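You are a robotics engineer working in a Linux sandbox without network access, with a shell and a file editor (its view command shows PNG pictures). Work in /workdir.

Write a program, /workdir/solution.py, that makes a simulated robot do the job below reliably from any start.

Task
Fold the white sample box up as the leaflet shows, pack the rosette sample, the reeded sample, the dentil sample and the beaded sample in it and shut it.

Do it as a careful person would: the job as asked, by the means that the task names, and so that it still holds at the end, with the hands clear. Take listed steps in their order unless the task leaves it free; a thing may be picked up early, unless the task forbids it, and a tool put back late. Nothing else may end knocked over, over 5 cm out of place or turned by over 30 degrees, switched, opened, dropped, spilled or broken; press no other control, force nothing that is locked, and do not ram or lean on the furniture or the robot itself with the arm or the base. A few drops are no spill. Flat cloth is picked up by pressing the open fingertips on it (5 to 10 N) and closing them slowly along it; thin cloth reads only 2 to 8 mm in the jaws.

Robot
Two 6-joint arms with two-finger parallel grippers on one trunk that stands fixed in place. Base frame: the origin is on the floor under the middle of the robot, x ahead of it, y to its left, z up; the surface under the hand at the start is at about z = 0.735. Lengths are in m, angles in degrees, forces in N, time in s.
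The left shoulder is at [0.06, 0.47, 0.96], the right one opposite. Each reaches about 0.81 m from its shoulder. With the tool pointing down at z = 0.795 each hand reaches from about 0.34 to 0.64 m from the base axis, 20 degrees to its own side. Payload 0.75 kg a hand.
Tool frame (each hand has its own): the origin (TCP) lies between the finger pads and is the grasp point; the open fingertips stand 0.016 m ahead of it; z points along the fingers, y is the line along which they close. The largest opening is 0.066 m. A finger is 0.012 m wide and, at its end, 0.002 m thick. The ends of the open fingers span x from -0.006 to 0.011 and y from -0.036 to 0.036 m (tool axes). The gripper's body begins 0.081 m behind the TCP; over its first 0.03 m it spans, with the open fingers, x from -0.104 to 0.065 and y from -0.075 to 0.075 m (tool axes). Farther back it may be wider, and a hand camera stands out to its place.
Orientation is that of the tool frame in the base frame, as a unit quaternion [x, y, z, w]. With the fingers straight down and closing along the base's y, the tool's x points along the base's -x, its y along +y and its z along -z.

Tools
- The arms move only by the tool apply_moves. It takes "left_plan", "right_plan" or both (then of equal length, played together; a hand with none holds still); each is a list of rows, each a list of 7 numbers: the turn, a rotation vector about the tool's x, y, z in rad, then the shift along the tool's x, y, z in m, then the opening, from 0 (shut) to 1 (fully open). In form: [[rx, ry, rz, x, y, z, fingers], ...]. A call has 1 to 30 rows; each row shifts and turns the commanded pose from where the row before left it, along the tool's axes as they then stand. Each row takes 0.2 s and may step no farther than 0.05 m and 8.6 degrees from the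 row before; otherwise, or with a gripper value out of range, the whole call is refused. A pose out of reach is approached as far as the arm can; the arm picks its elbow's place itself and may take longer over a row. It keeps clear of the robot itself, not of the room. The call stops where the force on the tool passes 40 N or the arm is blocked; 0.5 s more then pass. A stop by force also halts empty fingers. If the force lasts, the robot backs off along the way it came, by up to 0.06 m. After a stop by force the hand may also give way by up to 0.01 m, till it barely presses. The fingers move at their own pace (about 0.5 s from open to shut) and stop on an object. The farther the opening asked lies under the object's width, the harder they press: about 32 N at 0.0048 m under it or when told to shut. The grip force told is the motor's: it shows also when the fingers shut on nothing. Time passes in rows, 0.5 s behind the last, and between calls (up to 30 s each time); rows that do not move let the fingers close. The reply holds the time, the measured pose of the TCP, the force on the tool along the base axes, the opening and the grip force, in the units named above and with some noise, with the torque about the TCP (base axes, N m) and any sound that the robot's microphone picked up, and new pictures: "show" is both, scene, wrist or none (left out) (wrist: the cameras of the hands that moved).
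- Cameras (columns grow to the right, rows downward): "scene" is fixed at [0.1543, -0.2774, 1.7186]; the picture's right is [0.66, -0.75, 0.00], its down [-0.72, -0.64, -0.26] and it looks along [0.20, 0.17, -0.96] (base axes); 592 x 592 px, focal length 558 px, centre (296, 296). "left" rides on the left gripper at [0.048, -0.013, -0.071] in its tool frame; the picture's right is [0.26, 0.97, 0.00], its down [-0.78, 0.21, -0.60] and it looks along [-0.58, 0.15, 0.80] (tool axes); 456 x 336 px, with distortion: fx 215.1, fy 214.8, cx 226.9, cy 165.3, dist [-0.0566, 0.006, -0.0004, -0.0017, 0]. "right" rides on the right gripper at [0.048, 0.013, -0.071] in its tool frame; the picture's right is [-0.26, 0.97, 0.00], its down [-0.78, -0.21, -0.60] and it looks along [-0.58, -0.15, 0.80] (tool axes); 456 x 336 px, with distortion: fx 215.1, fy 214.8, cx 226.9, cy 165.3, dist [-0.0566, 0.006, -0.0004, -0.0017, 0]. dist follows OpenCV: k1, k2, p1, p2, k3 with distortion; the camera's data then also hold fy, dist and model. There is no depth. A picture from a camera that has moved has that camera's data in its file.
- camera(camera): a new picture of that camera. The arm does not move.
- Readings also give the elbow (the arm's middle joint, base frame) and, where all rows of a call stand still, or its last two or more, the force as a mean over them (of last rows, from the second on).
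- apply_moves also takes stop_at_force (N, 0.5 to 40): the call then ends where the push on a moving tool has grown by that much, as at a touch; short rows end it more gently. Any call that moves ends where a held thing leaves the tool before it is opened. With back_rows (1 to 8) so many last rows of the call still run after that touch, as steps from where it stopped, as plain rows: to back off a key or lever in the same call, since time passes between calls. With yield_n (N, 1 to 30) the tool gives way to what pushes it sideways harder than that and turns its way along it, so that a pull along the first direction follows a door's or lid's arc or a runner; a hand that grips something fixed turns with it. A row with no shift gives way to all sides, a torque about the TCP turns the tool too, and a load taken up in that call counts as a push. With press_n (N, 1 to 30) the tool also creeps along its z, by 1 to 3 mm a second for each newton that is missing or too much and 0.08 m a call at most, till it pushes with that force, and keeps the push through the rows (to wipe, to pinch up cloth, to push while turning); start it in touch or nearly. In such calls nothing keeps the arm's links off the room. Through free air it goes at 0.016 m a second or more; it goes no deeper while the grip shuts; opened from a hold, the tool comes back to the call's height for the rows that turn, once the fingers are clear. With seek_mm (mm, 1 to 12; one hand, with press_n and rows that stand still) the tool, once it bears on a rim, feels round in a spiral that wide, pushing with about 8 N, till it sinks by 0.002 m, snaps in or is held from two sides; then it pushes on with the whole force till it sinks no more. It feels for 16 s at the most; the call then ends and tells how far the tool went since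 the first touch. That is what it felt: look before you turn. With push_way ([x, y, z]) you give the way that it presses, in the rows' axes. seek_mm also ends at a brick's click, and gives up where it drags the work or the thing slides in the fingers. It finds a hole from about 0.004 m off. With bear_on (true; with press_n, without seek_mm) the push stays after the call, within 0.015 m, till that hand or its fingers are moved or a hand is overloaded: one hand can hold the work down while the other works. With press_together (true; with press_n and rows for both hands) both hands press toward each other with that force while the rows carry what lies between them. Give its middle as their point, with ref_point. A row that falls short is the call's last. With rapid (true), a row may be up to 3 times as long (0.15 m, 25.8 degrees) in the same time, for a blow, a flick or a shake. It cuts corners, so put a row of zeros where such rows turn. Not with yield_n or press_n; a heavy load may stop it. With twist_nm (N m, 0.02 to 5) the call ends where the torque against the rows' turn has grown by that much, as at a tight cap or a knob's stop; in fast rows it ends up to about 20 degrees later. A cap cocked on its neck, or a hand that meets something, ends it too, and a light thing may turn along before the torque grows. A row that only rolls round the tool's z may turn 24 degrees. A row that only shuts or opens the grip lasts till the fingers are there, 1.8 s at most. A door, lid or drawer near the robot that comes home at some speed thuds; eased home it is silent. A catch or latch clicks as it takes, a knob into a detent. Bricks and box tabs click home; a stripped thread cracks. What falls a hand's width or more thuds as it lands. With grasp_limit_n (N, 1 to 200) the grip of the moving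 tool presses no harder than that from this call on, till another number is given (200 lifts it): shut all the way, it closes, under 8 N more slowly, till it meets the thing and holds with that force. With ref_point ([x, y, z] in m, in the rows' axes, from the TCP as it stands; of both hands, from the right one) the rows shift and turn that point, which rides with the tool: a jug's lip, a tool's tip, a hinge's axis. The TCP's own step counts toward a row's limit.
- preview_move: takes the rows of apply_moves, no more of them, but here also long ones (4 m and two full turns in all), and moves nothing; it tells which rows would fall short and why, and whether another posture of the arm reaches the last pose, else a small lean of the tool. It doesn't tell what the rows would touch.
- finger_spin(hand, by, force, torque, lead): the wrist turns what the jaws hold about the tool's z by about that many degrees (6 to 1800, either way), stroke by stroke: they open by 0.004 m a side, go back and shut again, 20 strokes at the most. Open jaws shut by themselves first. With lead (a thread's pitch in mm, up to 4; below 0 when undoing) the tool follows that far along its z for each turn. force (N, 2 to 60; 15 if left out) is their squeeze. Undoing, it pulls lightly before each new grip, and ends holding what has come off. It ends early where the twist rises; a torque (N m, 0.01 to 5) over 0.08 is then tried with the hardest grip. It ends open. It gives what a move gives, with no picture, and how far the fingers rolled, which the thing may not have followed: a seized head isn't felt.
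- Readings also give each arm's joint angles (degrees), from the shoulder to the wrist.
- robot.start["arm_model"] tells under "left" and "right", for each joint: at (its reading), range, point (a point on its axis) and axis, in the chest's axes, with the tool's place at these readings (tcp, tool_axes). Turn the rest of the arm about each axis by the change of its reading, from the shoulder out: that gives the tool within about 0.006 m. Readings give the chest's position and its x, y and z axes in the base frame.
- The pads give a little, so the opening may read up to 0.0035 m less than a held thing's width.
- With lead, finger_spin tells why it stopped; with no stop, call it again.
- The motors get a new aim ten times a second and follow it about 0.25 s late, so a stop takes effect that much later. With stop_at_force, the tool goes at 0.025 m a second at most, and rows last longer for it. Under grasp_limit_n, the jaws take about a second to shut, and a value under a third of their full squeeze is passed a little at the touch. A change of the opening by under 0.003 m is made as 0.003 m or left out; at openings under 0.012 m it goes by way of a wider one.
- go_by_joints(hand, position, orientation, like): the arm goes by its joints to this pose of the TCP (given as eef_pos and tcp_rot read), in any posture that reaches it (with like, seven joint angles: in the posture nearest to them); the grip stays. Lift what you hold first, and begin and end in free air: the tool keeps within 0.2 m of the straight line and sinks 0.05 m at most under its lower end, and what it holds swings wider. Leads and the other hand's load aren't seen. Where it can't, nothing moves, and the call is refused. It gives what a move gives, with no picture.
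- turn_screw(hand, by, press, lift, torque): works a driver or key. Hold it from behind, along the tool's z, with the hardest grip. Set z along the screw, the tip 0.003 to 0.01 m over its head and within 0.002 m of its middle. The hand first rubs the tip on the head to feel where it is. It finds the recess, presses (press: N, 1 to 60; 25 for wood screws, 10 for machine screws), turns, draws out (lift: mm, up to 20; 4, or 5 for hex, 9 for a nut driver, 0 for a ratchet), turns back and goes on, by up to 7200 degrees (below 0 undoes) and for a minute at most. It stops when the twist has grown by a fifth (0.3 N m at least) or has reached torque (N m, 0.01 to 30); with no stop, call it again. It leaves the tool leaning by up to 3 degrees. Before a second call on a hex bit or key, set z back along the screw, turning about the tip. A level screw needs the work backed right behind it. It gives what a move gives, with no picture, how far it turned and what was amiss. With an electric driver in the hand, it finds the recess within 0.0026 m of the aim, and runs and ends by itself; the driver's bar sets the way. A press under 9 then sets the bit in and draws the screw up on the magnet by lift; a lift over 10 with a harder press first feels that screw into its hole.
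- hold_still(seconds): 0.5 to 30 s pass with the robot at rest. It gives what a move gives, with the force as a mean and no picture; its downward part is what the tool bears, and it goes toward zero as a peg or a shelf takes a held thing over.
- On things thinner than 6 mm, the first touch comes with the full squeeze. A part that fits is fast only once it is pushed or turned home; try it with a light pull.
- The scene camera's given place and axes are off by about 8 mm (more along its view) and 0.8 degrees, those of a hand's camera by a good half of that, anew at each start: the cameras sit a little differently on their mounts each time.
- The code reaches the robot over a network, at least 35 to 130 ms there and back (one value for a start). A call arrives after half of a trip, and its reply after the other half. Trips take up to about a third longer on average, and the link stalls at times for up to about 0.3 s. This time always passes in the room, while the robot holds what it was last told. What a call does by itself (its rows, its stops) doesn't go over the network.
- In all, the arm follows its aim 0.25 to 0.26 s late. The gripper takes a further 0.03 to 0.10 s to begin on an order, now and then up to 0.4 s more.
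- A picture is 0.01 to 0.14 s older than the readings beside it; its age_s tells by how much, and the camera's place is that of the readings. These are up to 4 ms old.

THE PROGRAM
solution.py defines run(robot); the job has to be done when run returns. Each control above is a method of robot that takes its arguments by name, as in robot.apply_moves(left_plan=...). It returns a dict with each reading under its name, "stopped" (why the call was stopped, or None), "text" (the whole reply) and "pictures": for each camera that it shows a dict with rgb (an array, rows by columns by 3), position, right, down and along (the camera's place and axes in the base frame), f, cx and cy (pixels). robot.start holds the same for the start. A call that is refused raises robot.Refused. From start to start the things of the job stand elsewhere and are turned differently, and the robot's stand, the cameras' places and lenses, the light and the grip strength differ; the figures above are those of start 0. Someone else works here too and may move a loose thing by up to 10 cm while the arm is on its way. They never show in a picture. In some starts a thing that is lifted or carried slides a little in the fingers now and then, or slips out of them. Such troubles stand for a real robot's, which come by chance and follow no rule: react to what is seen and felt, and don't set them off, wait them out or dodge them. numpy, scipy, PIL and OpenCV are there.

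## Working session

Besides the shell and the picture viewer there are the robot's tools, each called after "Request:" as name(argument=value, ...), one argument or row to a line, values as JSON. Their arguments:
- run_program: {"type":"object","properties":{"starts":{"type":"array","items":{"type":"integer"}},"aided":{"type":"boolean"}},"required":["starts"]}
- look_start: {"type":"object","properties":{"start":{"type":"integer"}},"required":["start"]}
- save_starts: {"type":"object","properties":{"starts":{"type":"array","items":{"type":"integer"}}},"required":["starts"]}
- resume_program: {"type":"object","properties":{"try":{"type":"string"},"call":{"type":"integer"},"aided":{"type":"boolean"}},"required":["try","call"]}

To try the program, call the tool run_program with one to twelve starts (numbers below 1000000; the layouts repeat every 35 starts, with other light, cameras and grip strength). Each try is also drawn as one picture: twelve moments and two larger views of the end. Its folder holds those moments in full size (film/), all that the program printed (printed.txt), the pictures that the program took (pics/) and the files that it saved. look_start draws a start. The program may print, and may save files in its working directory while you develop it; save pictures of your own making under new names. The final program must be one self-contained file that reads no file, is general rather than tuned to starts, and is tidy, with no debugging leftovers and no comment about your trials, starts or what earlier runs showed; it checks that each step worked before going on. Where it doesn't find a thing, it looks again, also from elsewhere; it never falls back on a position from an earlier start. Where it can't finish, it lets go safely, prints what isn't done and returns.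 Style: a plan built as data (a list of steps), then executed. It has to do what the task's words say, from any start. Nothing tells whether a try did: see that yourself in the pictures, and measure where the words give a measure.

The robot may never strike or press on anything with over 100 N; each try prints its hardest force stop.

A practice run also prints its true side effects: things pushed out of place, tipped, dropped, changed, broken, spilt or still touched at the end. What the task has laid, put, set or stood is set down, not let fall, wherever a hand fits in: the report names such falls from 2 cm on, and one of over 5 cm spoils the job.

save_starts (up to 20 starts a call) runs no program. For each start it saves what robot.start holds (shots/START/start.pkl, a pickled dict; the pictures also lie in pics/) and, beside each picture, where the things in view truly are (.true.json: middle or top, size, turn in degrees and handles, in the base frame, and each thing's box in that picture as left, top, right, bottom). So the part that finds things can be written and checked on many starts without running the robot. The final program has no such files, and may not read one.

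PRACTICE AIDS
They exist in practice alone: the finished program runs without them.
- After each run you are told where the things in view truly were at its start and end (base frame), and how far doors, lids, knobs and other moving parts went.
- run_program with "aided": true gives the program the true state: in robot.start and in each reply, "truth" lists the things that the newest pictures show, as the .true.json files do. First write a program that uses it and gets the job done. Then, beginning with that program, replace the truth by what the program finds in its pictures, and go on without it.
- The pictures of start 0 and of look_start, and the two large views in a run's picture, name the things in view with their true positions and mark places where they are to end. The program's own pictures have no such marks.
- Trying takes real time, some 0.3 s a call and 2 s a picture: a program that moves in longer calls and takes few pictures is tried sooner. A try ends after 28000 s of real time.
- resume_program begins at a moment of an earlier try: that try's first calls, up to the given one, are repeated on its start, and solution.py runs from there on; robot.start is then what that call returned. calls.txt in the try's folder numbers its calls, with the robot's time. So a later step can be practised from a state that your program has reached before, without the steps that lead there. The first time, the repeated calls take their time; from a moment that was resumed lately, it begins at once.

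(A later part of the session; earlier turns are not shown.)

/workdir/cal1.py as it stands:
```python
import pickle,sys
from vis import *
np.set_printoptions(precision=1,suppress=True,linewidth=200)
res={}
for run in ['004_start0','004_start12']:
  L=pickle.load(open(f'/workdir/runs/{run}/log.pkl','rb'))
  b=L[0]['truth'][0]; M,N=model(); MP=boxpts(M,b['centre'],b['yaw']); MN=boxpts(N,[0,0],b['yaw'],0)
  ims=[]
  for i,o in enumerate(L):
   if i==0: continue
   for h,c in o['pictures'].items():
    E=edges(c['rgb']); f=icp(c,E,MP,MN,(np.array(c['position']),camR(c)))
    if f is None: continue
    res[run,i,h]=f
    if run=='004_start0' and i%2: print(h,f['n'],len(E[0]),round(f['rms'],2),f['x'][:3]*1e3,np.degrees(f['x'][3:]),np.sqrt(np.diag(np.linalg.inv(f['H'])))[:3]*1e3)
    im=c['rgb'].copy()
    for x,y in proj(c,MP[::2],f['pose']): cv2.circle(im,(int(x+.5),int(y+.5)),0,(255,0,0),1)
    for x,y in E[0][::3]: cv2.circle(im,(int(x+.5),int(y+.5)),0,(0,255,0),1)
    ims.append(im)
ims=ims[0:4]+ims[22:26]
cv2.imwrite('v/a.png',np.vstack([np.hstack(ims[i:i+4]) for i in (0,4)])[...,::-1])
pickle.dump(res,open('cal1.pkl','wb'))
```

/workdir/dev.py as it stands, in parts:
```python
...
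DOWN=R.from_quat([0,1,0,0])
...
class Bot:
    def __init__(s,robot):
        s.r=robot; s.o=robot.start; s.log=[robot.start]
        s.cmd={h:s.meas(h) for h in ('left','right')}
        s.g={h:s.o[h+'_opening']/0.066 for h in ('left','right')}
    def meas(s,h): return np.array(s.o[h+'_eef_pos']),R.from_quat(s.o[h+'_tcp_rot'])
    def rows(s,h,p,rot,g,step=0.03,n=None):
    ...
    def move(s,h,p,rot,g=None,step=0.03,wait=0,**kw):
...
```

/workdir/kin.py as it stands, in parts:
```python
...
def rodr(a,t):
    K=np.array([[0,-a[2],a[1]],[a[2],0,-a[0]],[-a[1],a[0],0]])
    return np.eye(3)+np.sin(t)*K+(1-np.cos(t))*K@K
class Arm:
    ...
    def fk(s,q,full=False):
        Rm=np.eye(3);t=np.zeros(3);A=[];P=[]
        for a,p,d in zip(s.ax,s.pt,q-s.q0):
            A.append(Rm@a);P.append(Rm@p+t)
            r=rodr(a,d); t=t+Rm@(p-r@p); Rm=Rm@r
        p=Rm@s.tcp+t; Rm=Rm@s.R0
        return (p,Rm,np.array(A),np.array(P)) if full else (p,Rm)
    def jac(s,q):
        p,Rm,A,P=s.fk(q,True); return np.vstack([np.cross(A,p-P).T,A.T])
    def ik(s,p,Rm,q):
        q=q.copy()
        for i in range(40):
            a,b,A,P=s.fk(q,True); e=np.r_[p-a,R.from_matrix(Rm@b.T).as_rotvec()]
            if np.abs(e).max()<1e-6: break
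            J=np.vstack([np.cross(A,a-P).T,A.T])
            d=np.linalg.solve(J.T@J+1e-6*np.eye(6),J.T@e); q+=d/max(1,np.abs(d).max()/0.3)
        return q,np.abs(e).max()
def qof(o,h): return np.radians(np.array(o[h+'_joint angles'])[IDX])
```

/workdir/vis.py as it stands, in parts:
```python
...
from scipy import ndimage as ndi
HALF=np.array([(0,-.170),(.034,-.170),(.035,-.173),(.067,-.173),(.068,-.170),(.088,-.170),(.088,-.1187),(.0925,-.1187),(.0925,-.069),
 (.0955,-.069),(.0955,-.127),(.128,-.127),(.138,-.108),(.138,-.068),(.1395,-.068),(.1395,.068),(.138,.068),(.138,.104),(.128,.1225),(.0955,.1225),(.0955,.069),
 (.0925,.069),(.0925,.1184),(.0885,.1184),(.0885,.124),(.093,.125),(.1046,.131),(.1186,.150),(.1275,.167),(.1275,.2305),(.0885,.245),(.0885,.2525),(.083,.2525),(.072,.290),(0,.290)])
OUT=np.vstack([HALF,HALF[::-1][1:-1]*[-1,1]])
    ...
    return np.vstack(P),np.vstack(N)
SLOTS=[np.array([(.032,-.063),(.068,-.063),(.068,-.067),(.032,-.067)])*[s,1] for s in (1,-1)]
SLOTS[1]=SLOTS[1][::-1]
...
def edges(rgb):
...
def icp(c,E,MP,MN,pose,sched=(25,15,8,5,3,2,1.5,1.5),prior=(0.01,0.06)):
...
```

View /workdir/v/a.png

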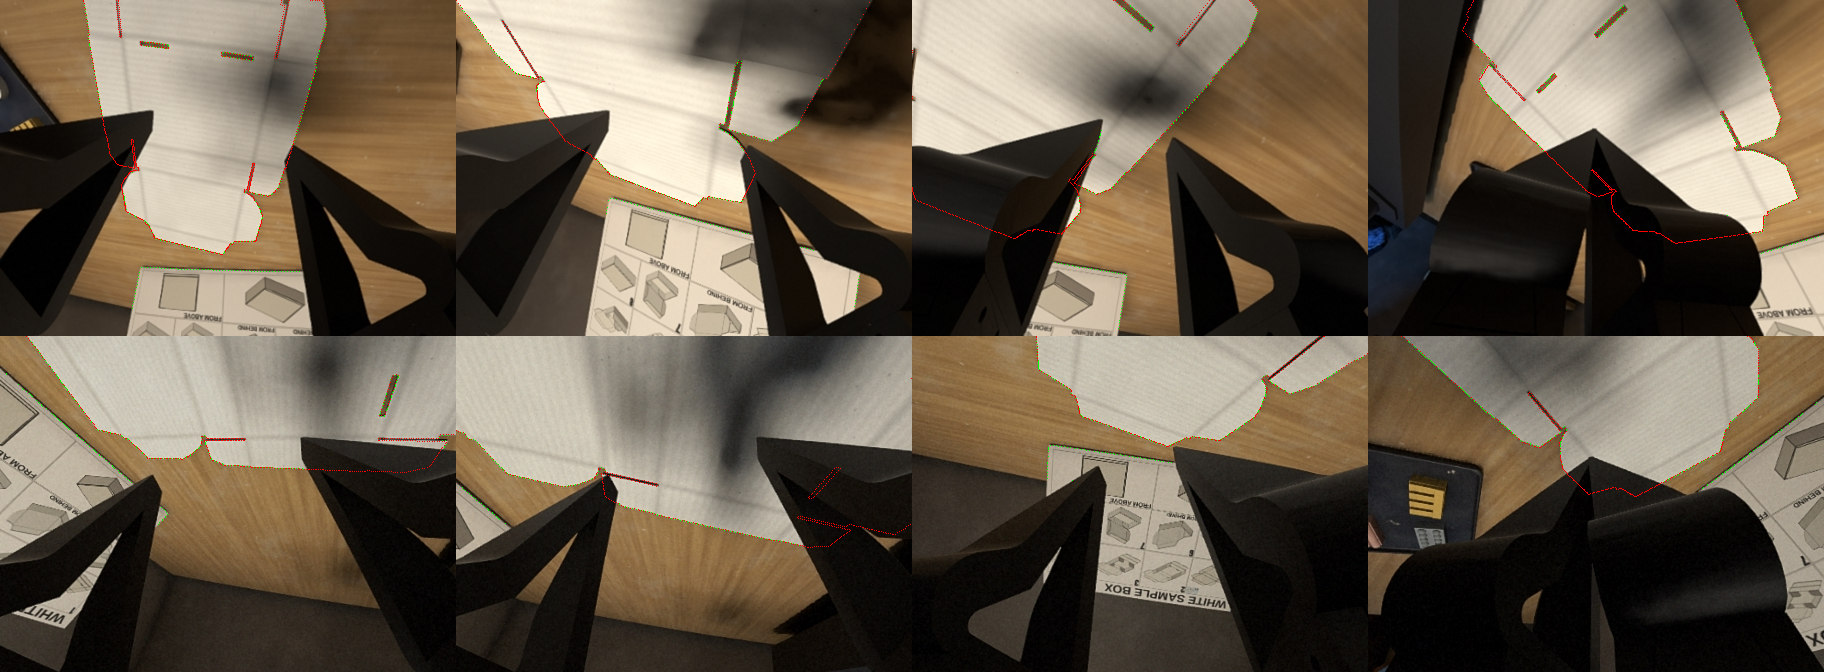

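```bash
cd /workdir; cat > cal2.py <<'E'
# refine outline
import pickle,sys
from vis import *
import vis
np.set_printoptions(precision=1,suppress=True,linewidth=200)
res=pickle.load(open('cal1.pkl','rb'))
Ls={run:pickle.load(open(f'/workdir/runs/{run}/log.pkl','rb')) for run in ['004_start0','004_start12']}
pts=[]
for (run,i,h),f in res.items():
    L=Ls[run]; c=L[i]['pictures'][h]; b=L[0]['truth'][0]
    if f['n']<300: continue
    P,n=edges(c['rgb'])
    K=np.array([[c['f'],0,c['cx']-.5],[0,c['fy'],c['cy']-.5],[0,0,1]])
    d=np.c_[cv2.undistortPoints(P[:,None],K,c['dist'])[:,0],np.ones(len(P))]@f['pose'][1].T
    t=(0.738-f['pose'][0][2])/d[:,2]; W=f['pose'][0]+t[:,None]*d
    k=(t>0)&(t<0.3); W=W[k]-b['centre']; a=np.radians(b['yaw'])
    pts.append(np.c_[W[:,0]*np.cos(a)+W[:,1]*np.sin(a),-W[:,0]*np.sin(a)+W[:,1]*np.cos(a)])
pts=np.vstack(pts); pts[:,0]=abs(pts[:,0])
S=6000; im=np.full((int(.16*S),int(.5*S),3),255,np.uint8)
T=lambda p:(int((p[1]+.19)*S),int(p[0]*S))
for k in np.arange(-.19,.31,.01): cv2.line(im,T((0,k)),T((.16,k)),(230,230,230)); cv2.putText(im,str(round(k*1000)),T((.158,k)),0,.45,(0,0,0))
for k in np.arange(0,.16,.01): cv2.line(im,T((k,-.19)),T((k,.31)),(230,230,230)); cv2.putText(im,str(round(k*1000)),T((k,.05)),0,.45,(0,0,0))
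cv2.polylines(im,[np.array([T(p) for p in HALF])],0,(0,0,255)); cv2.polylines(im,[np.array([T(p) for p in SLOTS[0]])],1,(0,0,255))
for p in pts: cv2.circle(im,T(p),0,(0,0,0))
cv2.imwrite('v/a.png',np.vstack([im[100:,:1600],im[100:,1400:]]))
E
python3 cal2.py
```

```text
(no output)
```

View /workdir/v/a.png

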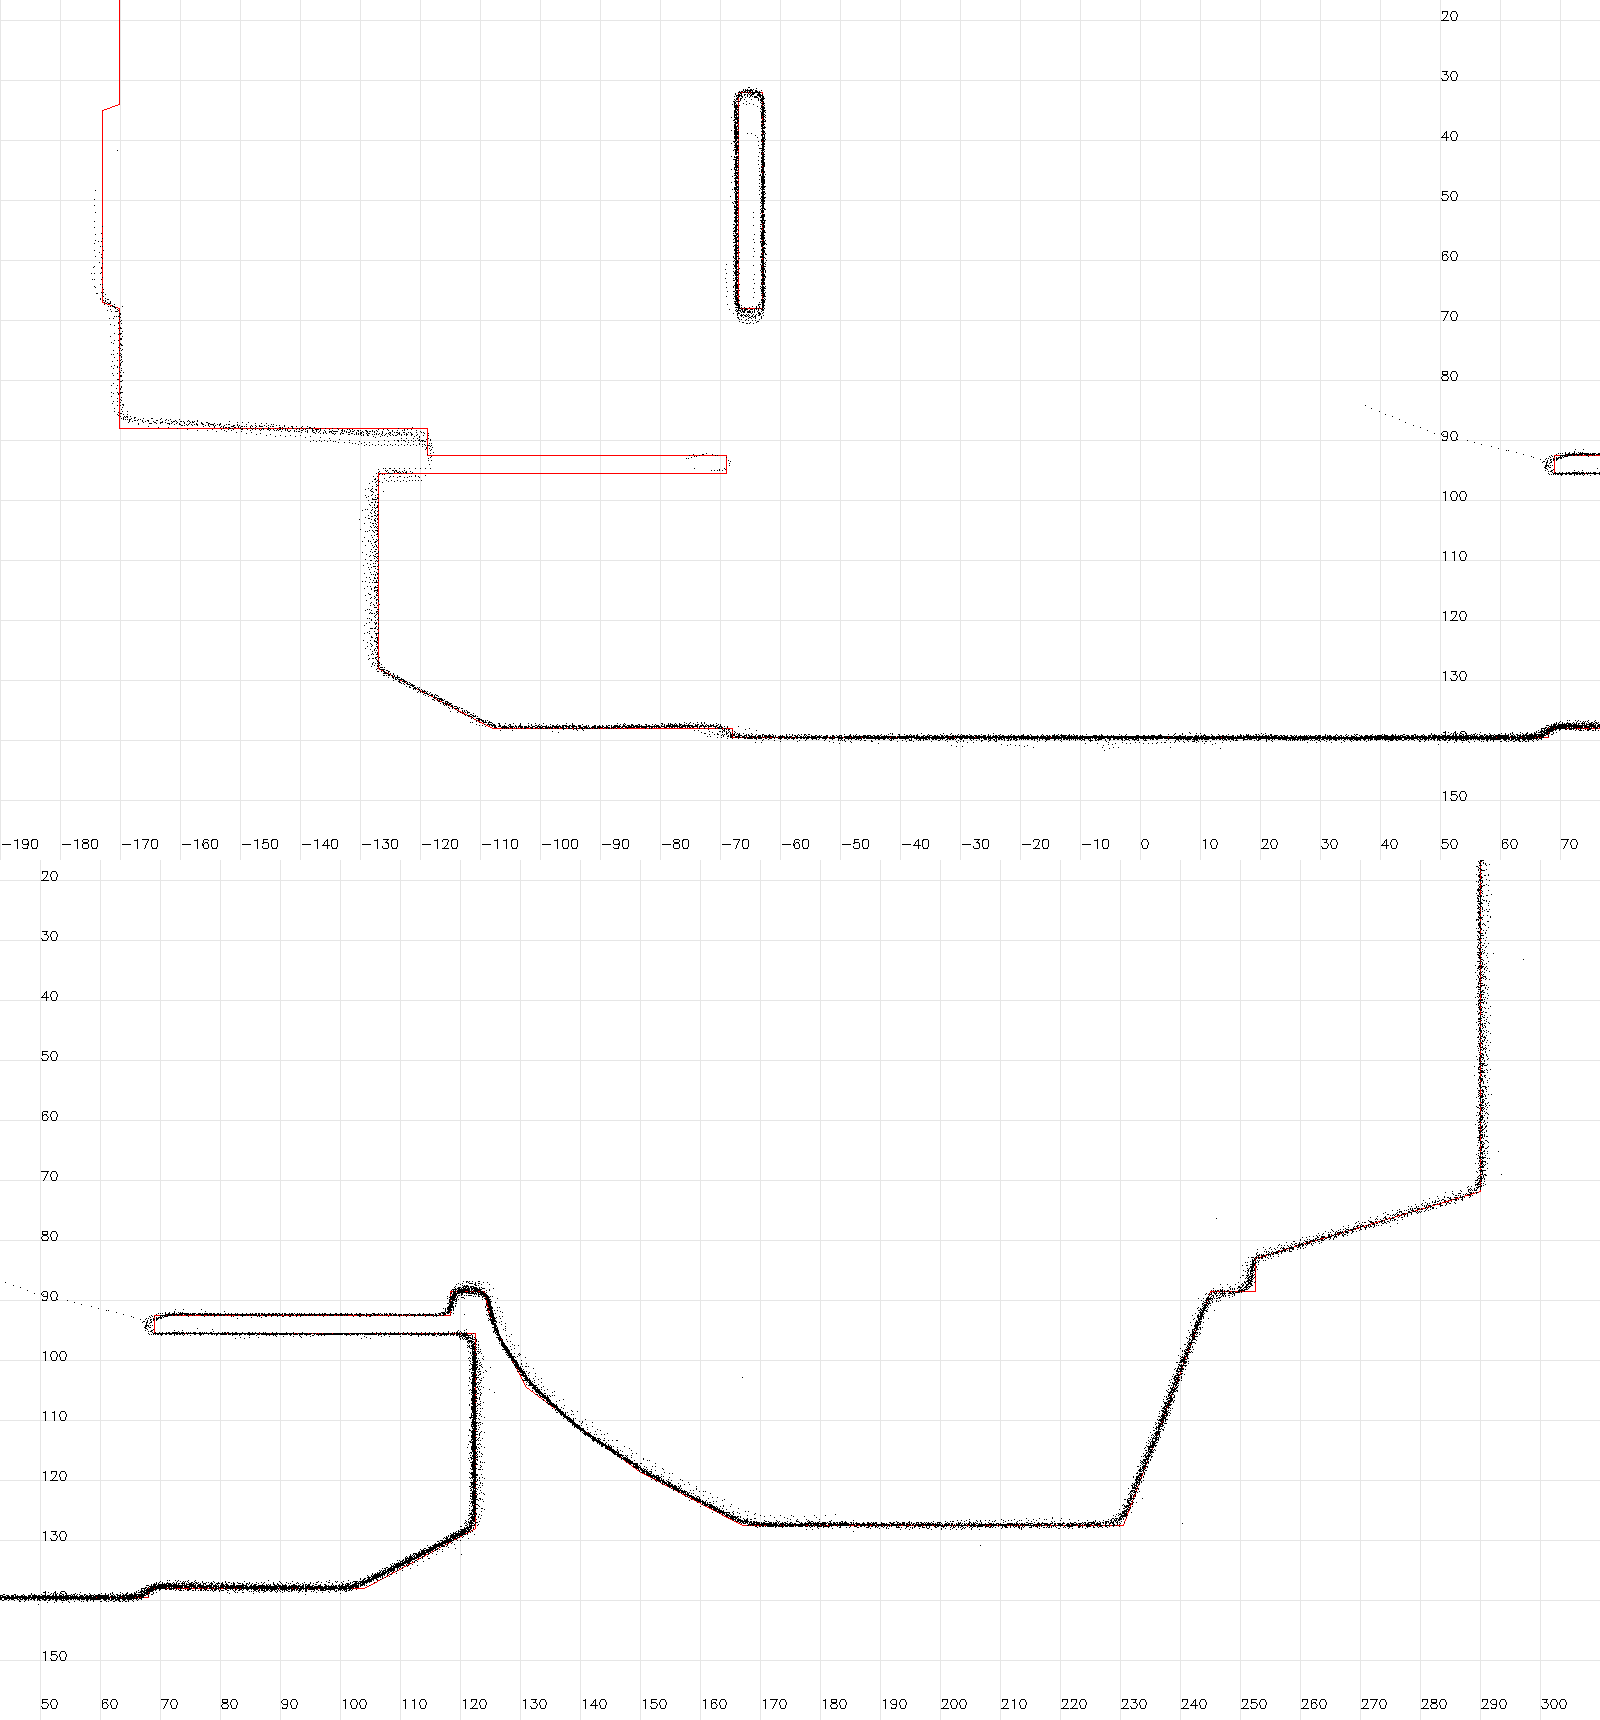

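```bash
cd /workdir; python3 - <<'E'
import re
s=open('vis.py').read()
s=s.replace("(.088,-.170),(.088,-.1187)","(.0865,-.170),(.089,-.1252),(.089,-.1187)").replace("(.0955,-.127),(.128,-.127),(.138,-.108),(.138,-.068)","(.0955,-.1272),(.128,-.1272),(.1378,-.1075),(.1378,-.068)").replace("(.138,.068),(.138,.104),(.128,.1225)","(.1378,.068),(.1378,.103),(.128,.1225)").replace("(.093,.125),(.1046,.131),(.1186,.150),(.1275,.167),(.1275,.2305)","(.096,.126),(.104,.1312),(.1115,.1398),(.1183,.150),(.1275,.1675),(.1275,.230)").replace(".2525",".252").replace("(.032,-.063),(.068,-.063),(.068,-.067),(.032,-.067)","(.032,-.0628),(.068,-.0628),(.068,-.0672),(.032,-.0672)")
open('vis.py','w').write(s)
E
python3 cal1.py >/dev/null; cat > cal3.py <<'E'
import pickle,sys
from vis import *
from kin import *
np.set_printoptions(precision=2,suppress=True,linewidth=200)
res=pickle.load(open('cal1.pkl','rb'))
def skew(a): return np.array([[0,-a[2],a[1]],[a[2],0,-a[0]],[-a[1],a[0],0]])
def grav(arm,q):
    p,Rm,A,P=arm.fk(q,True)
    ms=[(1,0.8,P[1]+(P[2]-P[1])*0.7),(2,0.35,P[2]+(P[3]-P[2])*.5),(3,0.4,P[4]-(P[4]-P[3])*.4),(4,0.12,P[5]),(5,0.6,p-Rm[:,2]*0.11-Rm[:,0]*0.025)]
    t=np.zeros(6)
    for j in range(6):
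        for k,m,c in ms:
            if k>=j: t[j]+=A[j]@np.cross(c-P[j],[0,0,-9.81*m])
    return t
for run in ['004_start0','004_start12']:
  L=pickle.load(open(f'/workdir/runs/{run}/log.pkl','rb')); cen=np.array(L[0]['truth'][0]['centre'])
  for h in('left','right'):
   arm=Arm(L[0],h)
   for use in [('o',),('o','g'),('o','b'),('o','g','b'),('o','g','s')]:
    Js=[];Hs=[];xs=[]
    for (r,i,hh),f in res.items():
        if r!=run or hh!=h or f['n']<250: continue
        o=L[i]; c=o['pictures'][h]; q=qof(o,h); p,Rm,A,P=arm.fk(q,True); cp=np.array(c['position'])
        Jq=np.vstack([np.cross(A,cp-P).T,A.T])
        Z=np.zeros((3,3)); Jm=np.block([[Rm,Z],[Z,Rm]])
        Jb=np.array([[1,0,0,0,0,0],[0,1,0,0,0,0],[0,0,1,0,0,0],np.r_[np.cross([0,0,1],cp-cen),0,0,1]]).T
        dq=np.sign(q-qof(L[i-1],h)); g=grav(arm,q)
        F={'o':Jq,'g':Jq*g,'b':Jq*dq,'s':Jq*np.tanh(g/0.05)}
        Js.append(np.hstack([Jm*([.004]*3+[.01]*3),Jb*[.001,.001,.0005,.006]]+[F[u]*{'o':.02,'g':.02,'b':.01,'s':.01}[u] for u in use]))
        Pr=np.diag([0.01**-2]*3+[0.06**-2]*3); H=f['H']-Pr+1e-3*Pr; x=np.linalg.solve(H,f['H']@f['x'])
        C=np.linalg.inv(H)+np.diag([.0003**2]*3+[.001**2]*3)
        Hs.append(np.linalg.inv(C)); xs.append(x)
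    N=np.eye(Js[0].shape[1])+sum(J.T@H@J for J,H in zip(Js,Hs)); th=np.linalg.solve(N,sum(J.T@H@x for J,H,x in zip(Js,Hs,xs)))
    chi=[(x-J@th)@H@(x-J@th) for J,H,x in zip(Js,Hs,xs)]
    print(run[4:],h,use,'chi',np.round(np.mean(chi),1),np.round(np.median(chi),1),'mount',th[:3]*4,np.degrees(th[3:6]*.01),*[np.degrees(th[10+6*k:16+6*k]*{'o':.02,'g':.02,'b':.01,'s':.01}[u]) for k,u in enumerate(use)])
E
python3 cal3.py
```

```text
start0 left ('o',) chi 7.4 5.2 mount [-5.02 -0.98  3.9 ] [-0.12 -0.18 -0.09] [ 0.31  0.02 -0.12  0.32 -1.01  0.59]
start0 left ('o', 'g') chi 6.6 5.3 mount [-5.01 -0.86  3.76] [-0.07 -0.17 -0.11] [ 0.32 -0.17  0.2   0.27 -0.94  0.62] [ 0.    0.02 -0.09  0.21 -0.12  1.12]
start0 left ('o', 'b') chi 7.1 5.2 mount [-4.98 -1.08  4.08] [-0.14 -0.21 -0.09] [ 0.3   0.01 -0.13  0.37 -0.97  0.56] [ 0.03  0.    0.01 -0.01 -0.    0.03]
start0 left ('o', 'g', 'b') chi 6.4 5.4 mount [-4.97 -0.91  3.72] [-0.08 -0.18 -0.12] [ 0.33 -0.19  0.21  0.29 -0.9   0.62] [ 0.    0.02 -0.09  0.08 -0.21  0.97] [ 0.02 -0.01 -0.01 -0.02 -0.02  0.02]
start0 left ('o', 'g', 's') chi 6.5 5.1 mount [-5.01 -0.85  3.76] [-0.07 -0.19 -0.1 ] [ 0.32 -0.13  0.16  0.28 -0.94  0.62] [ 0.    0.02 -0.09  0.   -0.14  0.16] [ 0.   -0.03  0.04  0.05  0.03  0.11]
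start0 right ('o',) chi 5.8 4.3 mount [ 1.27 -1.56 -1.61] [0.1  0.2  0.22] [-0.33 -0.06  0.25 -0.9   1.17  0.8 ]
start0 right ('o', 'g') chi 5.5 4.1 mount [ 1.4  -1.68 -2.26] [0.1  0.24 0.22] [-0.31  0.39 -0.03 -0.9   1.17  0.77] [ 0.   -0.03  0.01 -0.39 -0.01 -0.61]
start0 right ('o', 'b') chi 5.4 4.1 mount [ 1.28 -1.59 -1.68] [0.07 0.19 0.21] [-0.32  0.    0.16 -0.92  1.19  0.77] [-0.   -0.02 -0.   -0.01 -0.02 -0.07]
start0 right ('o', 'g', 'b') chi 5.2 3.6 mount [ 1.34 -1.66 -2.16] [0.08 0.22 0.21] [-0.31  0.36  0.07 -0.91  1.19  0.75] [ 0.   -0.02 -0.03 -0.33 -0.    0.11] [-0.01 -0.02 -0.01 -0.03 -0.02 -0.06]
start0 right ('o', 'g', 's') chi 5.4 3.8 mount [ 1.43 -1.71 -2.36] [0.1  0.23 0.21] [-0.3   0.32  0.02 -0.91  1.01  0.77] [ 0.   -0.03 -0.01 -0.24 -0.11 -0.22] [ 0.    0.08  0.   -0.04  0.2  -0.04]
start12 left ('o',) chi 7.2 6.6 mount [ 3.8   0.91 -2.95] [ 0.13  0.07 -0.49] [-0.4   0.21 -0.51  1.05  0.48  1.98]
start12 left ('o', 'g') chi 6.7 5.7 mount [ 3.82  1.05 -3.  ] [ 0.12  0.09 -0.48] [-0.37  0.48 -0.6   1.04  0.46  2.01] [ 0.   -0.02 -0.02 -0.21  0.14 -0.67]
start12 left ('o', 'b') chi 6.5 5.8 mount [ 3.88  0.97 -3.22] [ 0.16  0.07 -0.5 ] [-0.39  0.26 -0.54  1.01  0.49  1.95] [-0.03 -0.01 -0.   -0.03  0.02 -0.09]
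start12 left ('o', 'g', 'b') chi 5.9 4.9 mount [ 3.81  1.07 -3.12] [ 0.14  0.1  -0.5 ] [-0.37  0.49 -0.62  1.02  0.43  1.96] [ 0.   -0.02 -0.02 -0.23  0.28  0.16] [-0.03 -0.01 -0.   -0.05  0.03 -0.09]
start12 left ('o', 'g', 's') chi 6.6 5.7 mount [ 3.91  1.09 -3.14] [ 0.11  0.1  -0.49] [-0.37  0.39 -0.48  1.03  0.41  2.01] [ 0.   -0.02 -0.02  0.11  0.03 -0.44] [ 0.    0.1  -0.12 -0.07  0.06 -0.04]
start12 right ('o',) chi 10.8 10.5 mount [-1.81 -1.96  1.79] [-0.12  0.13  0.06] [ 1.14  0.11 -0.16 -3.12  0.04  0.09]
start12 right ('o', 'g') chi 10.5 9.0 mount [-1.96 -2.04  2.57] [-0.11  0.11  0.06] [ 1.13 -0.33  0.08 -3.1  -0.07  0.08] [ 0.    0.03 -0.01  0.21  0.44  0.16]
start12 right ('o', 'b') chi 10.1 9.4 mount [-1.9  -2.09  2.08] [-0.13  0.14  0.06] [ 1.15  0.04 -0.06 -3.12 -0.03  0.08] [-0.03  0.03  0.   -0.04 -0.01 -0.02]
start12 right ('o', 'g', 'b') chi 9.9 9.1 mount [-2.   -2.17  2.45] [-0.11  0.15  0.06] [ 1.15 -0.17 -0.06 -3.1  -0.1   0.08] [ 0.    0.02  0.02 -0.01  0.32  0.39] [-0.02  0.03  0.01 -0.05 -0.   -0.02]
start12 right ('o', 'g', 's') chi 10.5 9.0 mount [-1.98 -2.05  2.66] [-0.11  0.11  0.06] [ 1.13 -0.28  0.05 -3.1   0.04  0.08] [ 0.    0.03 -0.    0.1   0.5  -0.19] [ 0.   -0.07  0.01  0.03 -0.13  0.04]
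```

```bash
cd /workdir
cat > solution.py <<'E'
import sys; sys.path.insert(0,'/workdir')
from dev import *
from kin import *
def run(robot):
    b=Bot(robot); rng=np.random.default_rng(1)
    b.move('right',[0.35,-0.2,0.92],DOWN); b.move('left',[0.35,0.2,0.92],DOWN)
    out={}
    for h in ('left','right'):
        arm=Arm(robot.start,h); q0,_=arm.ik(b.cmd[h][0],DOWN.as_matrix(),qof(b.o,h)); rec=[]
        def go(q,n=1,tag=''):
            p,Rm=arm.fk(q); rows=b.rows(h,p,R.from_matrix(Rm),1,n=n)
            b.o=robot.apply_moves(**{h+'_plan':rows}); rec.append((tag,b.o['time_s'],q.copy(),qof(b.o,h),b.o[h+'_eef_pos'],b.o[h+'_contact_force']))
        go(q0)
        for k in list(range(1,9))+list(range(7,-9,-1))+list(range(-7,1)): go(q0+np.radians(0.4*k),tag='stair')
        for n in (2,2,5,5,15,15,30,30):
            go(q0+np.radians(4*(1 if len(rec)%2 else -1)),n=max(n,4),tag='n%d'%n)
        for k in range(5): go(rec[-1][2],n=5,tag='hold')
        out[h]=rec
    pickle.dump(out,open('fr.pkl','wb'))
E
```

```text
(no output)
```

Request:
run_program(
  starts=[12],
)

```text
start 12: the program ran to its end; ended at 126 s after 94 calls; force stops 0; side effects: none; picture: runs/005_start12/film.png
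truly, at the start (base frame, m): white sample box middle [0.343, 0.053, 0.736], turned -99.0 degrees; rosette sample middle [0.308, -0.267, 0.748], turned -66.0 degrees; white sample box inside top [0.344, 0.053, 0.738], turned -99.0 degrees; reeded sample middle [0.344, -0.349, 0.748], turned -62.0 degrees; dentil sample middle [0.384, -0.233, 0.748], turned -71.0 degrees; beaded sample middle [0.421, -0.315, 0.748], turned -63.0 degrees; white sample box right side middle [0.325, -0.061, 0.736], turned to 0.0 degrees (shut 90.0, open 0.0); white sample box right front ear middle [0.228, -0.045, 0.736], turned to -0.0 degrees (shut 90.0, open 0.0); white sample box front wall middle [0.249, 0.068, 0.736], turned to -0.0 degrees (shut 90.0, open 0.0); white sample box wall top middle [0.222, 0.072, 0.736], turned to -0.0 degrees (shut 90.0, open 0.0); white sample box inner wall middle [0.196, 0.076, 0.736], turned to 0.0 degrees (shut 90.0, open 0.0); white sample box right back ear middle [0.418, -0.076, 0.736], turned to 0.0 degrees (shut 90.0, open 0.0); sample tray middle [0.364, -0.291, 0.741], turned -66.0 degrees; white sample box back wall middle [0.437, 0.038, 0.736], turned to -0.0 degrees (shut 90.0, open 0.0); white sample box left side middle [0.361, 0.167, 0.736], turned to 0.0 degrees (shut 90.0, open 0.0); white sample box left front ear middle [0.265, 0.182, 0.736], turned to -0.0 degrees (shut 90.0, open 0.0)
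truly, at the end (base frame, m): white sample box middle [0.343, 0.053, 0.736], turned -99.0 degrees; rosette sample middle [0.308, -0.267, 0.748], turned -66.0 degrees; white sample box inside top [0.344, 0.053, 0.738], turned -99.0 degrees; reeded sample middle [0.344, -0.349, 0.748], turned -62.0 degrees; dentil sample middle [0.384, -0.233, 0.748], turned -71.0 degrees; beaded sample middle [0.421, -0.315, 0.748], turned -63.0 degrees; sample tray middle [0.364, -0.291, 0.741], turned -66.0 degrees; white sample box left side middle [0.361, 0.167, 0.736], turned to 0.0 degrees (shut 90.0, open 0.0); white sample box left back ear middle [0.454, 0.151, 0.736], turned to 0.0 degrees (shut 90.0, open 0.0); white sample box right back ear middle [0.418, -0.076, 0.736], turned to 0.0 degrees (shut 90.0, open 0.0); white sample box left front ear middle [0.265, 0.182, 0.736], turned to -0.0 degrees (shut 90.0, open 0.0); white sample box right lid wing middle [0.512, -0.08, 0.736], turned to 0.0 degrees (shut 90.0, open 0.0); white sample box right side middle [0.325, -0.061, 0.736], turned to 0.0 degrees (shut 90.0, open 0.0); white sample box left lid wing middle [0.545, 0.127, 0.736], turned to 0.0 degrees (shut 90.0, open 0.0); white sample box back wall middle [0.437, 0.038, 0.736], turned to -0.0 degrees (shut 90.0, open 0.0); white sample box front wall middle [0.249, 0.068, 0.736], turned to -0.0 degrees (shut 90.0, open 0.0)
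truly, parts that move: white sample box right side turns from 90 (shut) to 0 (open) degrees: 0 at the start, 0 to 0 on the way, 0 at the end; white sample box right front ear turns from 90 (shut) to 0 (open) degrees: -0 at the start, -0 to -0 on the way, -0 at the end; white sample box front wall turns from 90 (shut) to 0 (open) degrees: -0 at the start, -0 to -0 on the way, -0 at the end; white sample box wall top turns from 90 (shut) to 0 (open) degrees: -0 at the start, -0 to -0 on the way, -0 at the end; white sample box inner wall turns from 90 (shut) to 0 (open) degrees: 0 at the start, 0 to 0 on the way, 0 at the end; white sample box right back ear turns from 90 (shut) to 0 (open) degrees: 0 at the start, 0 to 0 on the way, 0 at the end; white sample box back wall turns from 90 (shut) to 0 (open) degrees: -0 at the start, -0 to -0 on the way, -0 at the end; white sample box left side turns from 90 (shut) to 0 (open) degrees: 0 at the start, 0 to 0 on the way, 0 at the end
```

```bash
cd /workdir; python3 - <<'E'
import pickle,glob,numpy as np
np.set_printoptions(precision=1,suppress=True,linewidth=200)
o=pickle.load(open(sorted(glob.glob('runs/*/fr.pkl'))[-1],'rb'))
for a,b in zip(o['left'],o['right']):
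    print(a[0],round(a[1],1),np.degrees(a[2]-o['left'][0][2])[0].round(1),np.degrees(a[3]-a[2]),np.degrees(b[3]-b[2]))
E
```

```text
 4.9 0.0 [-0.3  0.9  0.   0.4  0.  -0.4] [ 0.4  0.1 -0.1 -0.2  0.3  0.2]
stair 5.7 0.4 [-0.6  0.5  0.   0.6 -0.4 -0.9] [-0.  -0.3 -0.5 -0.2 -0.1  0. ]
stair 6.5 0.8 [-0.6  0.1  0.1  0.4 -0.5 -0.5] [-0.  -0.5 -0.3 -0.2 -0.3 -0.1]
stair 7.3 1.2 [-0.7 -0.3  0.1  0.5 -0.6 -0.9] [ 0.1 -0.6 -0.3 -0.3 -0.3  0.1]
stair 8.1 1.6 [-0.6 -0.7  0.1  0.5 -0.6 -1. ] [-0.  -0.5 -0.5 -0.4  0.   0.3]
stair 8.9 2.0 [-0.4 -1.1  0.   0.3 -0.4 -0.4] [-0.1 -0.7 -0.2 -0.5 -0.3 -0.1]
stair 9.7 2.4 [-0.5 -1.1 -0.1  0.3 -0.1 -0.7] [-0.3 -0.4 -0.5 -0.2 -0.2 -0.1]
stair 10.5 2.8 [-0.4 -1.4 -0.1  0.2 -0.4 -0.3] [-0.  -0.5 -0.5 -0.3 -0.2  0.1]
stair 11.3 3.2 [-0.5 -1.3  0.   0.5 -0.5 -0.7] [-0.2 -0.2 -0.7 -0.1 -0.3 -0.1]
stair 12.1 2.8 [-0.1 -0.9  0.5  0.7 -0.1 -0.3] [ 0.2  0.2 -0.2 -0.   0.1  0.3]
stair 12.9 2.4 [-0.1 -0.5  0.8  0.7 -0.1 -0. ] [ 0.2  0.6  0.  -0.1  0.2  0.3]
stair 13.7 2.0 [ 0.  -0.1  1.2  0.7 -0.5 -0.2] [-0.   1.   0.1 -0.1  0.4  0.3]
stair 14.4 1.6 [ 0.   0.3  1.1  0.7 -0.2 -0. ] [-0.1  1.4  0.2 -0.   0.4  0. ]
stair 15.2 1.2 [ 0.   0.7  1.   0.6 -0.1 -0.2] [-0.   1.8  0.  -0.2  0.5  0.3]
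stair 16.0 0.8 [ 0.   0.9  1.   0.7 -0.1 -0. ] [-0.   1.7  0.3 -0.   0.2  0. ]
stair 16.8 0.4 [-0.1  1.   0.9  0.8  0.  -0.5] [ 0.2  1.8  0.3 -0.3  0.3  0.4]
stair 17.6 0.0 [-0.1  0.8  1.2  0.6 -0.2 -0.2] [-0.   1.7  0.3  0.1  0.2  0.3]
stair 18.4 -0.4 [-0.1  0.9  1.1  0.8 -0.1 -0.1] [ 0.1  1.6  0.4 -0.   0.3  0.2]
stair 19.2 -0.8 [ 0.   0.8  1.   0.7  0.  -0.2] [ 0.1  1.4  0.3 -0.1  0.4  0.2]
stair 20.0 -1.2 [ 0.   0.7  1.3  0.6 -0.3 -0. ] [0.1 1.7 0.2 0.1 0.6 0.3]
stair 20.8 -1.6 [-0.1  0.8  1.2  0.9 -0.1 -0. ] [-0.   1.6  0.3  0.1  0.4 -0.1]
stair 21.6 -2.0 [-0.2  0.9  1.2  0.9 -0.2 -0.5] [-0.   1.8  0.   0.2  0.6  0.2]
stair 22.4 -2.4 [-0.1  0.8  1.2  0.8 -0.2 -0.2] [ 0.1  1.7  0.  -0.1  0.5  0.2]
stair 23.1 -2.8 [-0.1  0.8  1.2  0.9 -0.1 -0. ] [-0.   1.7  0.3  0.1  0.2  0.4]
stair 23.9 -3.2 [-0.1  0.7  1.3  0.9 -0.4 -0.2] [ 0.2  1.9  0.  -0.1  0.6  0.4]
stair 24.7 -2.8 [-0.3  0.3  0.9  0.4 -0.8 -0.4] [-0.2  1.4 -0.4 -0.2  0.   0. ]
stair 25.5 -2.4 [-0.3 -0.1  0.6  0.4 -0.8 -0.6] [-0.1  1.  -0.6 -0.4  0.  -0.2]
stair 26.3 -2.0 [-0.3 -0.5  0.5  0.5 -0.9 -0.3] [-0.1  0.6 -0.4 -0.5 -0.2  0.1]
stair 27.1 -1.6 [-0.4 -0.9  0.5  0.4 -0.7 -0.6] [-0.2  0.2 -0.5 -0.3 -0.3 -0.3]
stair 27.9 -1.2 [-0.6 -1.3  0.1  0.4 -0.4 -0.6] [-0.1 -0.2 -0.4 -0.3 -0.4  0. ]
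stair 28.7 -0.8 [-0.5 -1.2  0.1  0.3 -0.5 -0.6] [-0.2 -0.2 -0.6 -0.2 -0.3 -0.3]
stair 29.5 -0.4 [-0.5 -1.4  0.4  0.6 -0.7 -0.5] [-0.2 -0.1 -0.7 -0.2 -0.1 -0.2]
stair 30.4 0.0 [-0.6 -1.1  0.2  0.6 -0.2 -0.7] [-0.2 -0.2 -0.5 -0.3 -0.4 -0.2]
n2 31.8 4.0 [-0.4 -1.1 -0.1  0.3 -0.7 -0.7] [-0.  -0.5 -0.6 -0.4  0.1  0.1]
n2 33.2 -4.0 [0.1 0.9 1.2 0.7 0.  0.1] [0.3 1.9 0.3 0.1 0.2 0.4]
n5 34.9 4.0 [-0.1 -0.9 -0.3  0.2 -0.7 -0.3] [-0.3 -1.1  0.4 -0.5 -0.7  0. ]
n5 36.5 -4.0 [-0.1  0.9  1.2  0.8 -0.1 -0.2] [-0.   1.8  0.3  0.1  0.3  0.4]
n15 40.1 4.0 [-0.4 -1.1 -0.3  0.1 -0.5 -0.4] [-0.2 -0.6 -0.6 -0.4 -0.1 -0.2]
n15 43.6 -4.0 [-0.1  1.   0.8  0.8  0.1 -0.2] [ 0.1  1.6  0.3 -0.   0.6  0.1]
n30 50.3 4.0 [-0.2 -1.3  0.1  0.2 -0.5 -0.4] [-0.2 -0.2 -0.6 -0.5 -0.2  0.1]
n30 56.9 -4.0 [-0.2  0.9  0.8  0.9  0.  -0.4] [ 0.2  1.7  0.5 -0.1  0.2  0.3]
hold 58.5 -4.0 [-0.2  0.8  0.8  0.8 -0.1 -0.4] [ 0.2  1.6  0.4 -0.1  0.1  0.3]
hold 60.0 -4.0 [-0.2  0.8  0.8  0.8 -0.1 -0.4] [ 0.2  1.6  0.4 -0.1  0.   0.3]
hold 61.6 -4.0 [-0.2  0.7  0.7  0.8 -0.1 -0.4] [ 0.2  1.5  0.3 -0.1  0.   0.3]
hold 63.2 -4.0 [-0.2  0.7  0.7  0.8 -0.2 -0.4] [ 0.2  1.5  0.3 -0.1  0.   0.3]
hold 64.8 -4.0 [-0.2  0.6  0.7  0.8 -0.2 -0.4] [ 0.2  1.4  0.3 -0.1  0.   0.3]
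```

```bash
cd /workdir; cat > mot.py <<'E'
import numpy as np, pickle, cv2
from scipy.spatial.transform import Rotation as R, Slerp
from kin import *
import vis
np.set_printoptions(precision=4,suppress=True,linewidth=170)
TZ=0.735
def Rz(a): return rodr([0,0,1],np.radians(a))
def Ry(a): return rodr([0,1,0],np.radians(a))
def Rx(a): return rodr([1,0,0],np.radians(a))
DOWN=np.diag([-1.,1,-1])
DEAD=np.radians([.17,1.03,.45,.2,.3,.25])
KP=np.array([200,265,400,30,40,10.])
CAL={(12,'left'):([-0.4,0.21,-0.51,1.05,0.48,1.98],[3.8,0.91,-2.95],[0.13,0.07,-0.49]),
(12,'right'):([1.14,0.11,-0.16,-3.12,0.04,0.09],[-1.81,-1.96,1.79],[-0.12,0.13,0.06]),
(0,'left'):([0.31,0.02,-0.12,0.32,-1.01,0.59],[-5.02,-0.98,3.9],[-0.12,-0.18,-0.09]),
(0,'right'):([-0.33,-0.06,0.25,-0.9,1.17,0.8],[1.27,-1.56,-1.61],[0.1,0.2,0.22])}
class Hand:
    def __init__(s,B,h,start,k):
        s.B=B;s.h=h;s.arm=Arm(start,h); s.off=np.radians(CAL[k,h][0])
        s.qc=qof(start,h); s.qd=s.qc.copy(); s.s=np.zeros(6); s.bias=np.zeros(6); s.g=1.;s.nb=0
        s.cp=np.array(start[h+'_eef_pos']); s.cR=s.arm.fk(s.qc)[1]
    def q(s): return qof(s.B.o,s.h)
    def pose(s):
        q=s.q(); p,Rm=s.arm.fk(q+s.off); return p+(np.array(s.B.o[s.h+'_eef_pos'])-s.arm.fk(q)[0])*0.0,Rm
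    def want(s): return s.arm.fk(s.qd+s.off)
    def plan(s,way,step=0.02,ang=6):
        "way: list of (p,R,g,F[,n]) true TCP poses -> rows"
        rows=[]; p0,R0=s.want(); g0=s.g
        for w in way:
            p,Rm,g,F=w[:4]; dr=R.from_matrix(R0.T@Rm).as_rotvec()
            n=w[4] if len(w)>4 else int(max(1,np.ceil(np.linalg.norm(p-p0)/step),np.ceil(np.degrees(np.linalg.norm(dr))/ang)))
            for i in range(1,n+1):
                t=i/n; q,e=s.arm.ik(p0+(p-p0)*t,R0@R.from_rotvec(dr*t).as_matrix(),s.qd+s.off); q=q-s.off
                if e>1e-3 or (q<s.arm.lim[:,0]).any() or (q>s.arm.lim[:,1]).any(): raise Exception(f'unreachable {s.h} {p} {np.degrees(q)} {e}')
                dq=q-s.qd; s.s=np.clip(s.s+dq/np.radians(.04),-1,1); s.qd=q
                qc=q+DEAD*s.s-s.bias+(s.arm.jac(q)[:3].T@np.array(F,float))/KP
                rows+=s.rowsto(qc,g0+(g-g0)*t)
            p0,R0,g0=p,Rm,g
        s.g=g0; return rows
    def rowsto(s,qc,g):
        p,Rm=s.arm.fk(qc); s.qc=qc; dr=R.from_matrix(s.cR.T@Rm).as_rotvec(); d=p-s.cp
        n=int(max(1,np.ceil(np.linalg.norm(d)/0.049),np.ceil(np.degrees(np.linalg.norm(dr))/8.5))); rows=[]
        for i in range(n):
            rows.append([float(x) for x in np.r_[dr/n,s.cR.T@d/n,np.clip(g,0,1)]]); s.cR=s.cR@R.from_rotvec(dr/n).as_matrix()
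        s.cp=p; return rows
    def go(s,way,step=0.02,ang=6,learn=False,**kw):
        rows=s.plan(way,step,ang)
        while rows:
            k=dict(kw)
            if len(rows)>30: k.pop('show',None)
            s.B.call(**{s.h+'_plan':rows[:30]},**k); rows=rows[30:]
        if learn:
            s.nb+=1; s.bias+=(s.q()-s.qd)*max(0.25,1/s.nb)
        return s.B.o
    def to(s,p,Rm,g=None,F=(0,0,0),**kw): return s.go([(np.array(p,float),Rm,s.g if g is None else g,F)],**kw)
    def rep(s,tag=''):
        p,Rm=s.pose(); c,cR=s.want()
        s.B.log(tag,s.h[0],'n',s.B.n,'p',p,'err',np.round((p-c)*1e3,1),'dq',np.round(np.degrees(s.q()-s.qd),1),'F',s.B.o[s.h+'_contact_force'],'op',s.B.o[s.h+'_opening'],s.B.truth())
class Bot:
    def __init__(s,robot,k):
        s.r=robot;s.o=robot.start;s.n=0;s.f=open('log.txt','w'); s.all=[s.o]
        s.L=Hand(s,'left',s.o,k); s.R=Hand(s,'right',s.o,k); s.T={}; s.upd()
    def upd(s):
        for t in s.o.get('truth',[]): s.T[t['name'].replace('white sample box','').strip() or 'box']=t
    def call(s,**kw):
        s.o=s.r.apply_moves(**kw); s.n+=1; s.upd(); s.all.append(s.o)
        if s.o['stopped']: s.log('STOP',s.o['stopped'])
        for l in s.o['text'].split('\n'):
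            if 'sound' in l or 'click' in l: s.log('SOUND',l)
    def log(s,*a): print(*a,file=s.f,flush=True)
    def truth(s):
        ab=lambda n:''.join(w[0] for w in n.split())
        b=s.T.get('box')
        return '' if not b else f"| {b['centre']} y{b['yaw']} t{b['tilt']} "+' '.join(f"{ab(n)}={t['now']:.0f}" for n,t in s.T.items() if 'now' in t and abs(t['now'])>0.5)
    def save(s): pickle.dump(s.all,open('log.pkl','wb'))
E
cat > solution.py <<'E'
import sys; sys.path.insert(0,'/workdir')
from mot import *
def run(robot):
    b=Bot(robot,12); L,Rr=b.L,b.R
    L.to([0.36,0.25,0.9],DOWN,learn=True); L.rep()
    Rr.to([0.36,-0.25,0.9],DOWN,learn=True); Rr.rep()
    L.to([0.40,0.30,0.84],DOWN,learn=True); L.rep()
    # finger support function
    for g in (0,1):
      for ax,a in [('y',0),('y',20),('y',40),('y',-20),('y',-40),('x',15),('x',30),('x',45),('x',55),('x',-30)]:
        if g==1 and ax=='y' and a: continue
        Rm=(Ry(a) if ax=='y' else Rx(-a))@DOWN
        if ax=='y': Rm=Rz(-90)@Rm
        ends=np.array([[x,y*(0.033*g+0.002),0.016] for x in(-.004,.006) for y in(-1,1)])@Rm.T
        z=TZ-ends[:,2].min(); xy=[0.40,0.30]
        try:
            L.to(xy+[z+0.03],Rm,g,learn=True); L.to(xy+[z+0.01],Rm,g,learn=True); L.rep('pre')
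            L.to(xy+[z-0.012],Rm,g,step=0.005); p,R1=L.pose(); b.log(g,ax,a,'height',round((p[2]-TZ)*1e3,1),'up in tool',R1[2].round(3),b.o['left_contact_force'],b.o['left_opening'])
            L.to(xy+[z+0.03],Rm,g)
        except Exception as e: b.log(e)
    L.to([0.36,0.2,0.86],DOWN,1)
    Rc=Rz(90)@Ry(-35)@DOWN
    Rr.to([0.36,-0.12,0.84],Rc,1)
    for yaw,g in ((0,1),(-90,1),(-90,0),(0,0)):
        L.to([0.36,0.06,0.80],Rz(yaw)@DOWN,g); robot.camera(camera='right'); b.all.append(robot.camera(camera='right'))
    b.save()
E
```

```text
(no output)
```

Request:
run_program(
  starts=[12],
)

```text
start 12: the program ran to its end; ended at 123 s after 81 calls; force stops 6, the hardest at 48 N; side effects: none; picture: runs/006_start12/film.png
truly, at the start (base frame, m): white sample box middle [0.343, 0.053, 0.736], turned -99.0 degrees; rosette sample middle [0.308, -0.267, 0.748], turned -66.0 degrees; white sample box inside top [0.344, 0.053, 0.738], turned -99.0 degrees; reeded sample middle [0.344, -0.349, 0.748], turned -62.0 degrees; dentil sample middle [0.384, -0.233, 0.748], turned -71.0 degrees; beaded sample middle [0.421, -0.315, 0.748], turned -63.0 degrees; white sample box right side middle [0.325, -0.061, 0.736], turned to 0.0 degrees (shut 90.0, open 0.0); white sample box right front ear middle [0.228, -0.045, 0.736], turned to -0.0 degrees (shut 90.0, open 0.0); white sample box front wall middle [0.249, 0.068, 0.736], turned to -0.0 degrees (shut 90.0, open 0.0); white sample box wall top middle [0.222, 0.072, 0.736], turned to -0.0 degrees (shut 90.0, open 0.0); white sample box inner wall middle [0.196, 0.076, 0.736], turned to 0.0 degrees (shut 90.0, open 0.0); white sample box right back ear middle [0.418, -0.076, 0.736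], turned to 0.0 degrees (shut 90.0, open 0.0); sample tray middle [0.364, -0.291, 0.741], turned -66.0 degrees; white sample box back wall middle [0.437, 0.038, 0.736], turned to -0.0 degrees (shut 90.0, open 0.0); white sample box left side middle [0.361, 0.167, 0.736], turned to 0.0 degrees (shut 90.0, open 0.0); white sample box left front ear middle [0.265, 0.182, 0.736], turned to -0.0 degrees (shut 90.0, open 0.0)
truly, at the end (base frame, m): white sample box middle [0.343, 0.053, 0.736], turned -99.0 degrees; rosette sample middle [0.308, -0.267, 0.748], turned -66.0 degrees; white sample box inside top [0.344, 0.053, 0.738], turned -99.0 degrees; dentil sample middle [0.384, -0.233, 0.748], turned -71.0 degrees; beaded sample middle [0.421, -0.315, 0.748], turned -63.0 degrees; white sample box back wall middle [0.437, 0.038, 0.736], turned to -0.0 degrees (shut 90.0, open 0.0); white sample box front wall middle [0.249, 0.068, 0.736], turned to -0.0 degrees (shut 90.0, open 0.0); white sample box left side middle [0.361, 0.167, 0.736], turned to 0.0 degrees (shut 90.0, open 0.0); white sample box right side middle [0.325, -0.061, 0.736], turned to 0.0 degrees (shut 90.0, open 0.0); white sample box right back ear middle [0.418, -0.076, 0.736], turned to 0.0 degrees (shut 90.0, open 0.0); white sample box wall top middle [0.222, 0.072, 0.736], turned to -0.0 degrees (shut 90.0, open 0.0); white sample box left back ear middle [0.454, 0.151, 0.736], turned to 0.0 degrees (shut 90.0, open 0.0); white sample box left front ear middle [0.265, 0.182, 0.736], turned to -0.0 degrees (shut 90.0, open 0.0); white sample box inner wall middle [0.196, 0.076, 0.736], turned to 0.0 degrees (shut 90.0, open 0.0); white sample box right front ear middle [0.228, -0.045, 0.736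], turned to -0.0 degrees (shut 90.0, open 0.0); white sample box lid middle [0.526, 0.024, 0.736], turned to 0.0 degrees (shut 90.0, open 0.0)
truly, parts that move: white sample box right side turns from 90 (shut) to 0 (open) degrees: 0 at the start, 0 to 0 on the way, 0 at the end; white sample box right front ear turns from 90 (shut) to 0 (open) degrees: -0 at the start, -0 to -0 on the way, -0 at the end; white sample box front wall turns from 90 (shut) to 0 (open) degrees: -0 at the start, -0 to -0 on the way, -0 at the end; white sample box wall top turns from 90 (shut) to 0 (open) degrees: -0 at the start, -0 to -0 on the way, -0 at the end; white sample box inner wall turns from 90 (shut) to 0 (open) degrees: 0 at the start, 0 to 0 on the way, 0 at the end; white sample box right back ear turns from 90 (shut) to 0 (open) degrees: 0 at the start, 0 to 0 on the way, 0 at the end; white sample box back wall turns from 90 (shut) to 0 (open) degrees: -0 at the start, -0 to -0 on the way, -0 at the end; white sample box left side turns from 90 (shut) to 0 (open) degrees: 0 at the start, 0 to 0 on the way, 0 at the end
```

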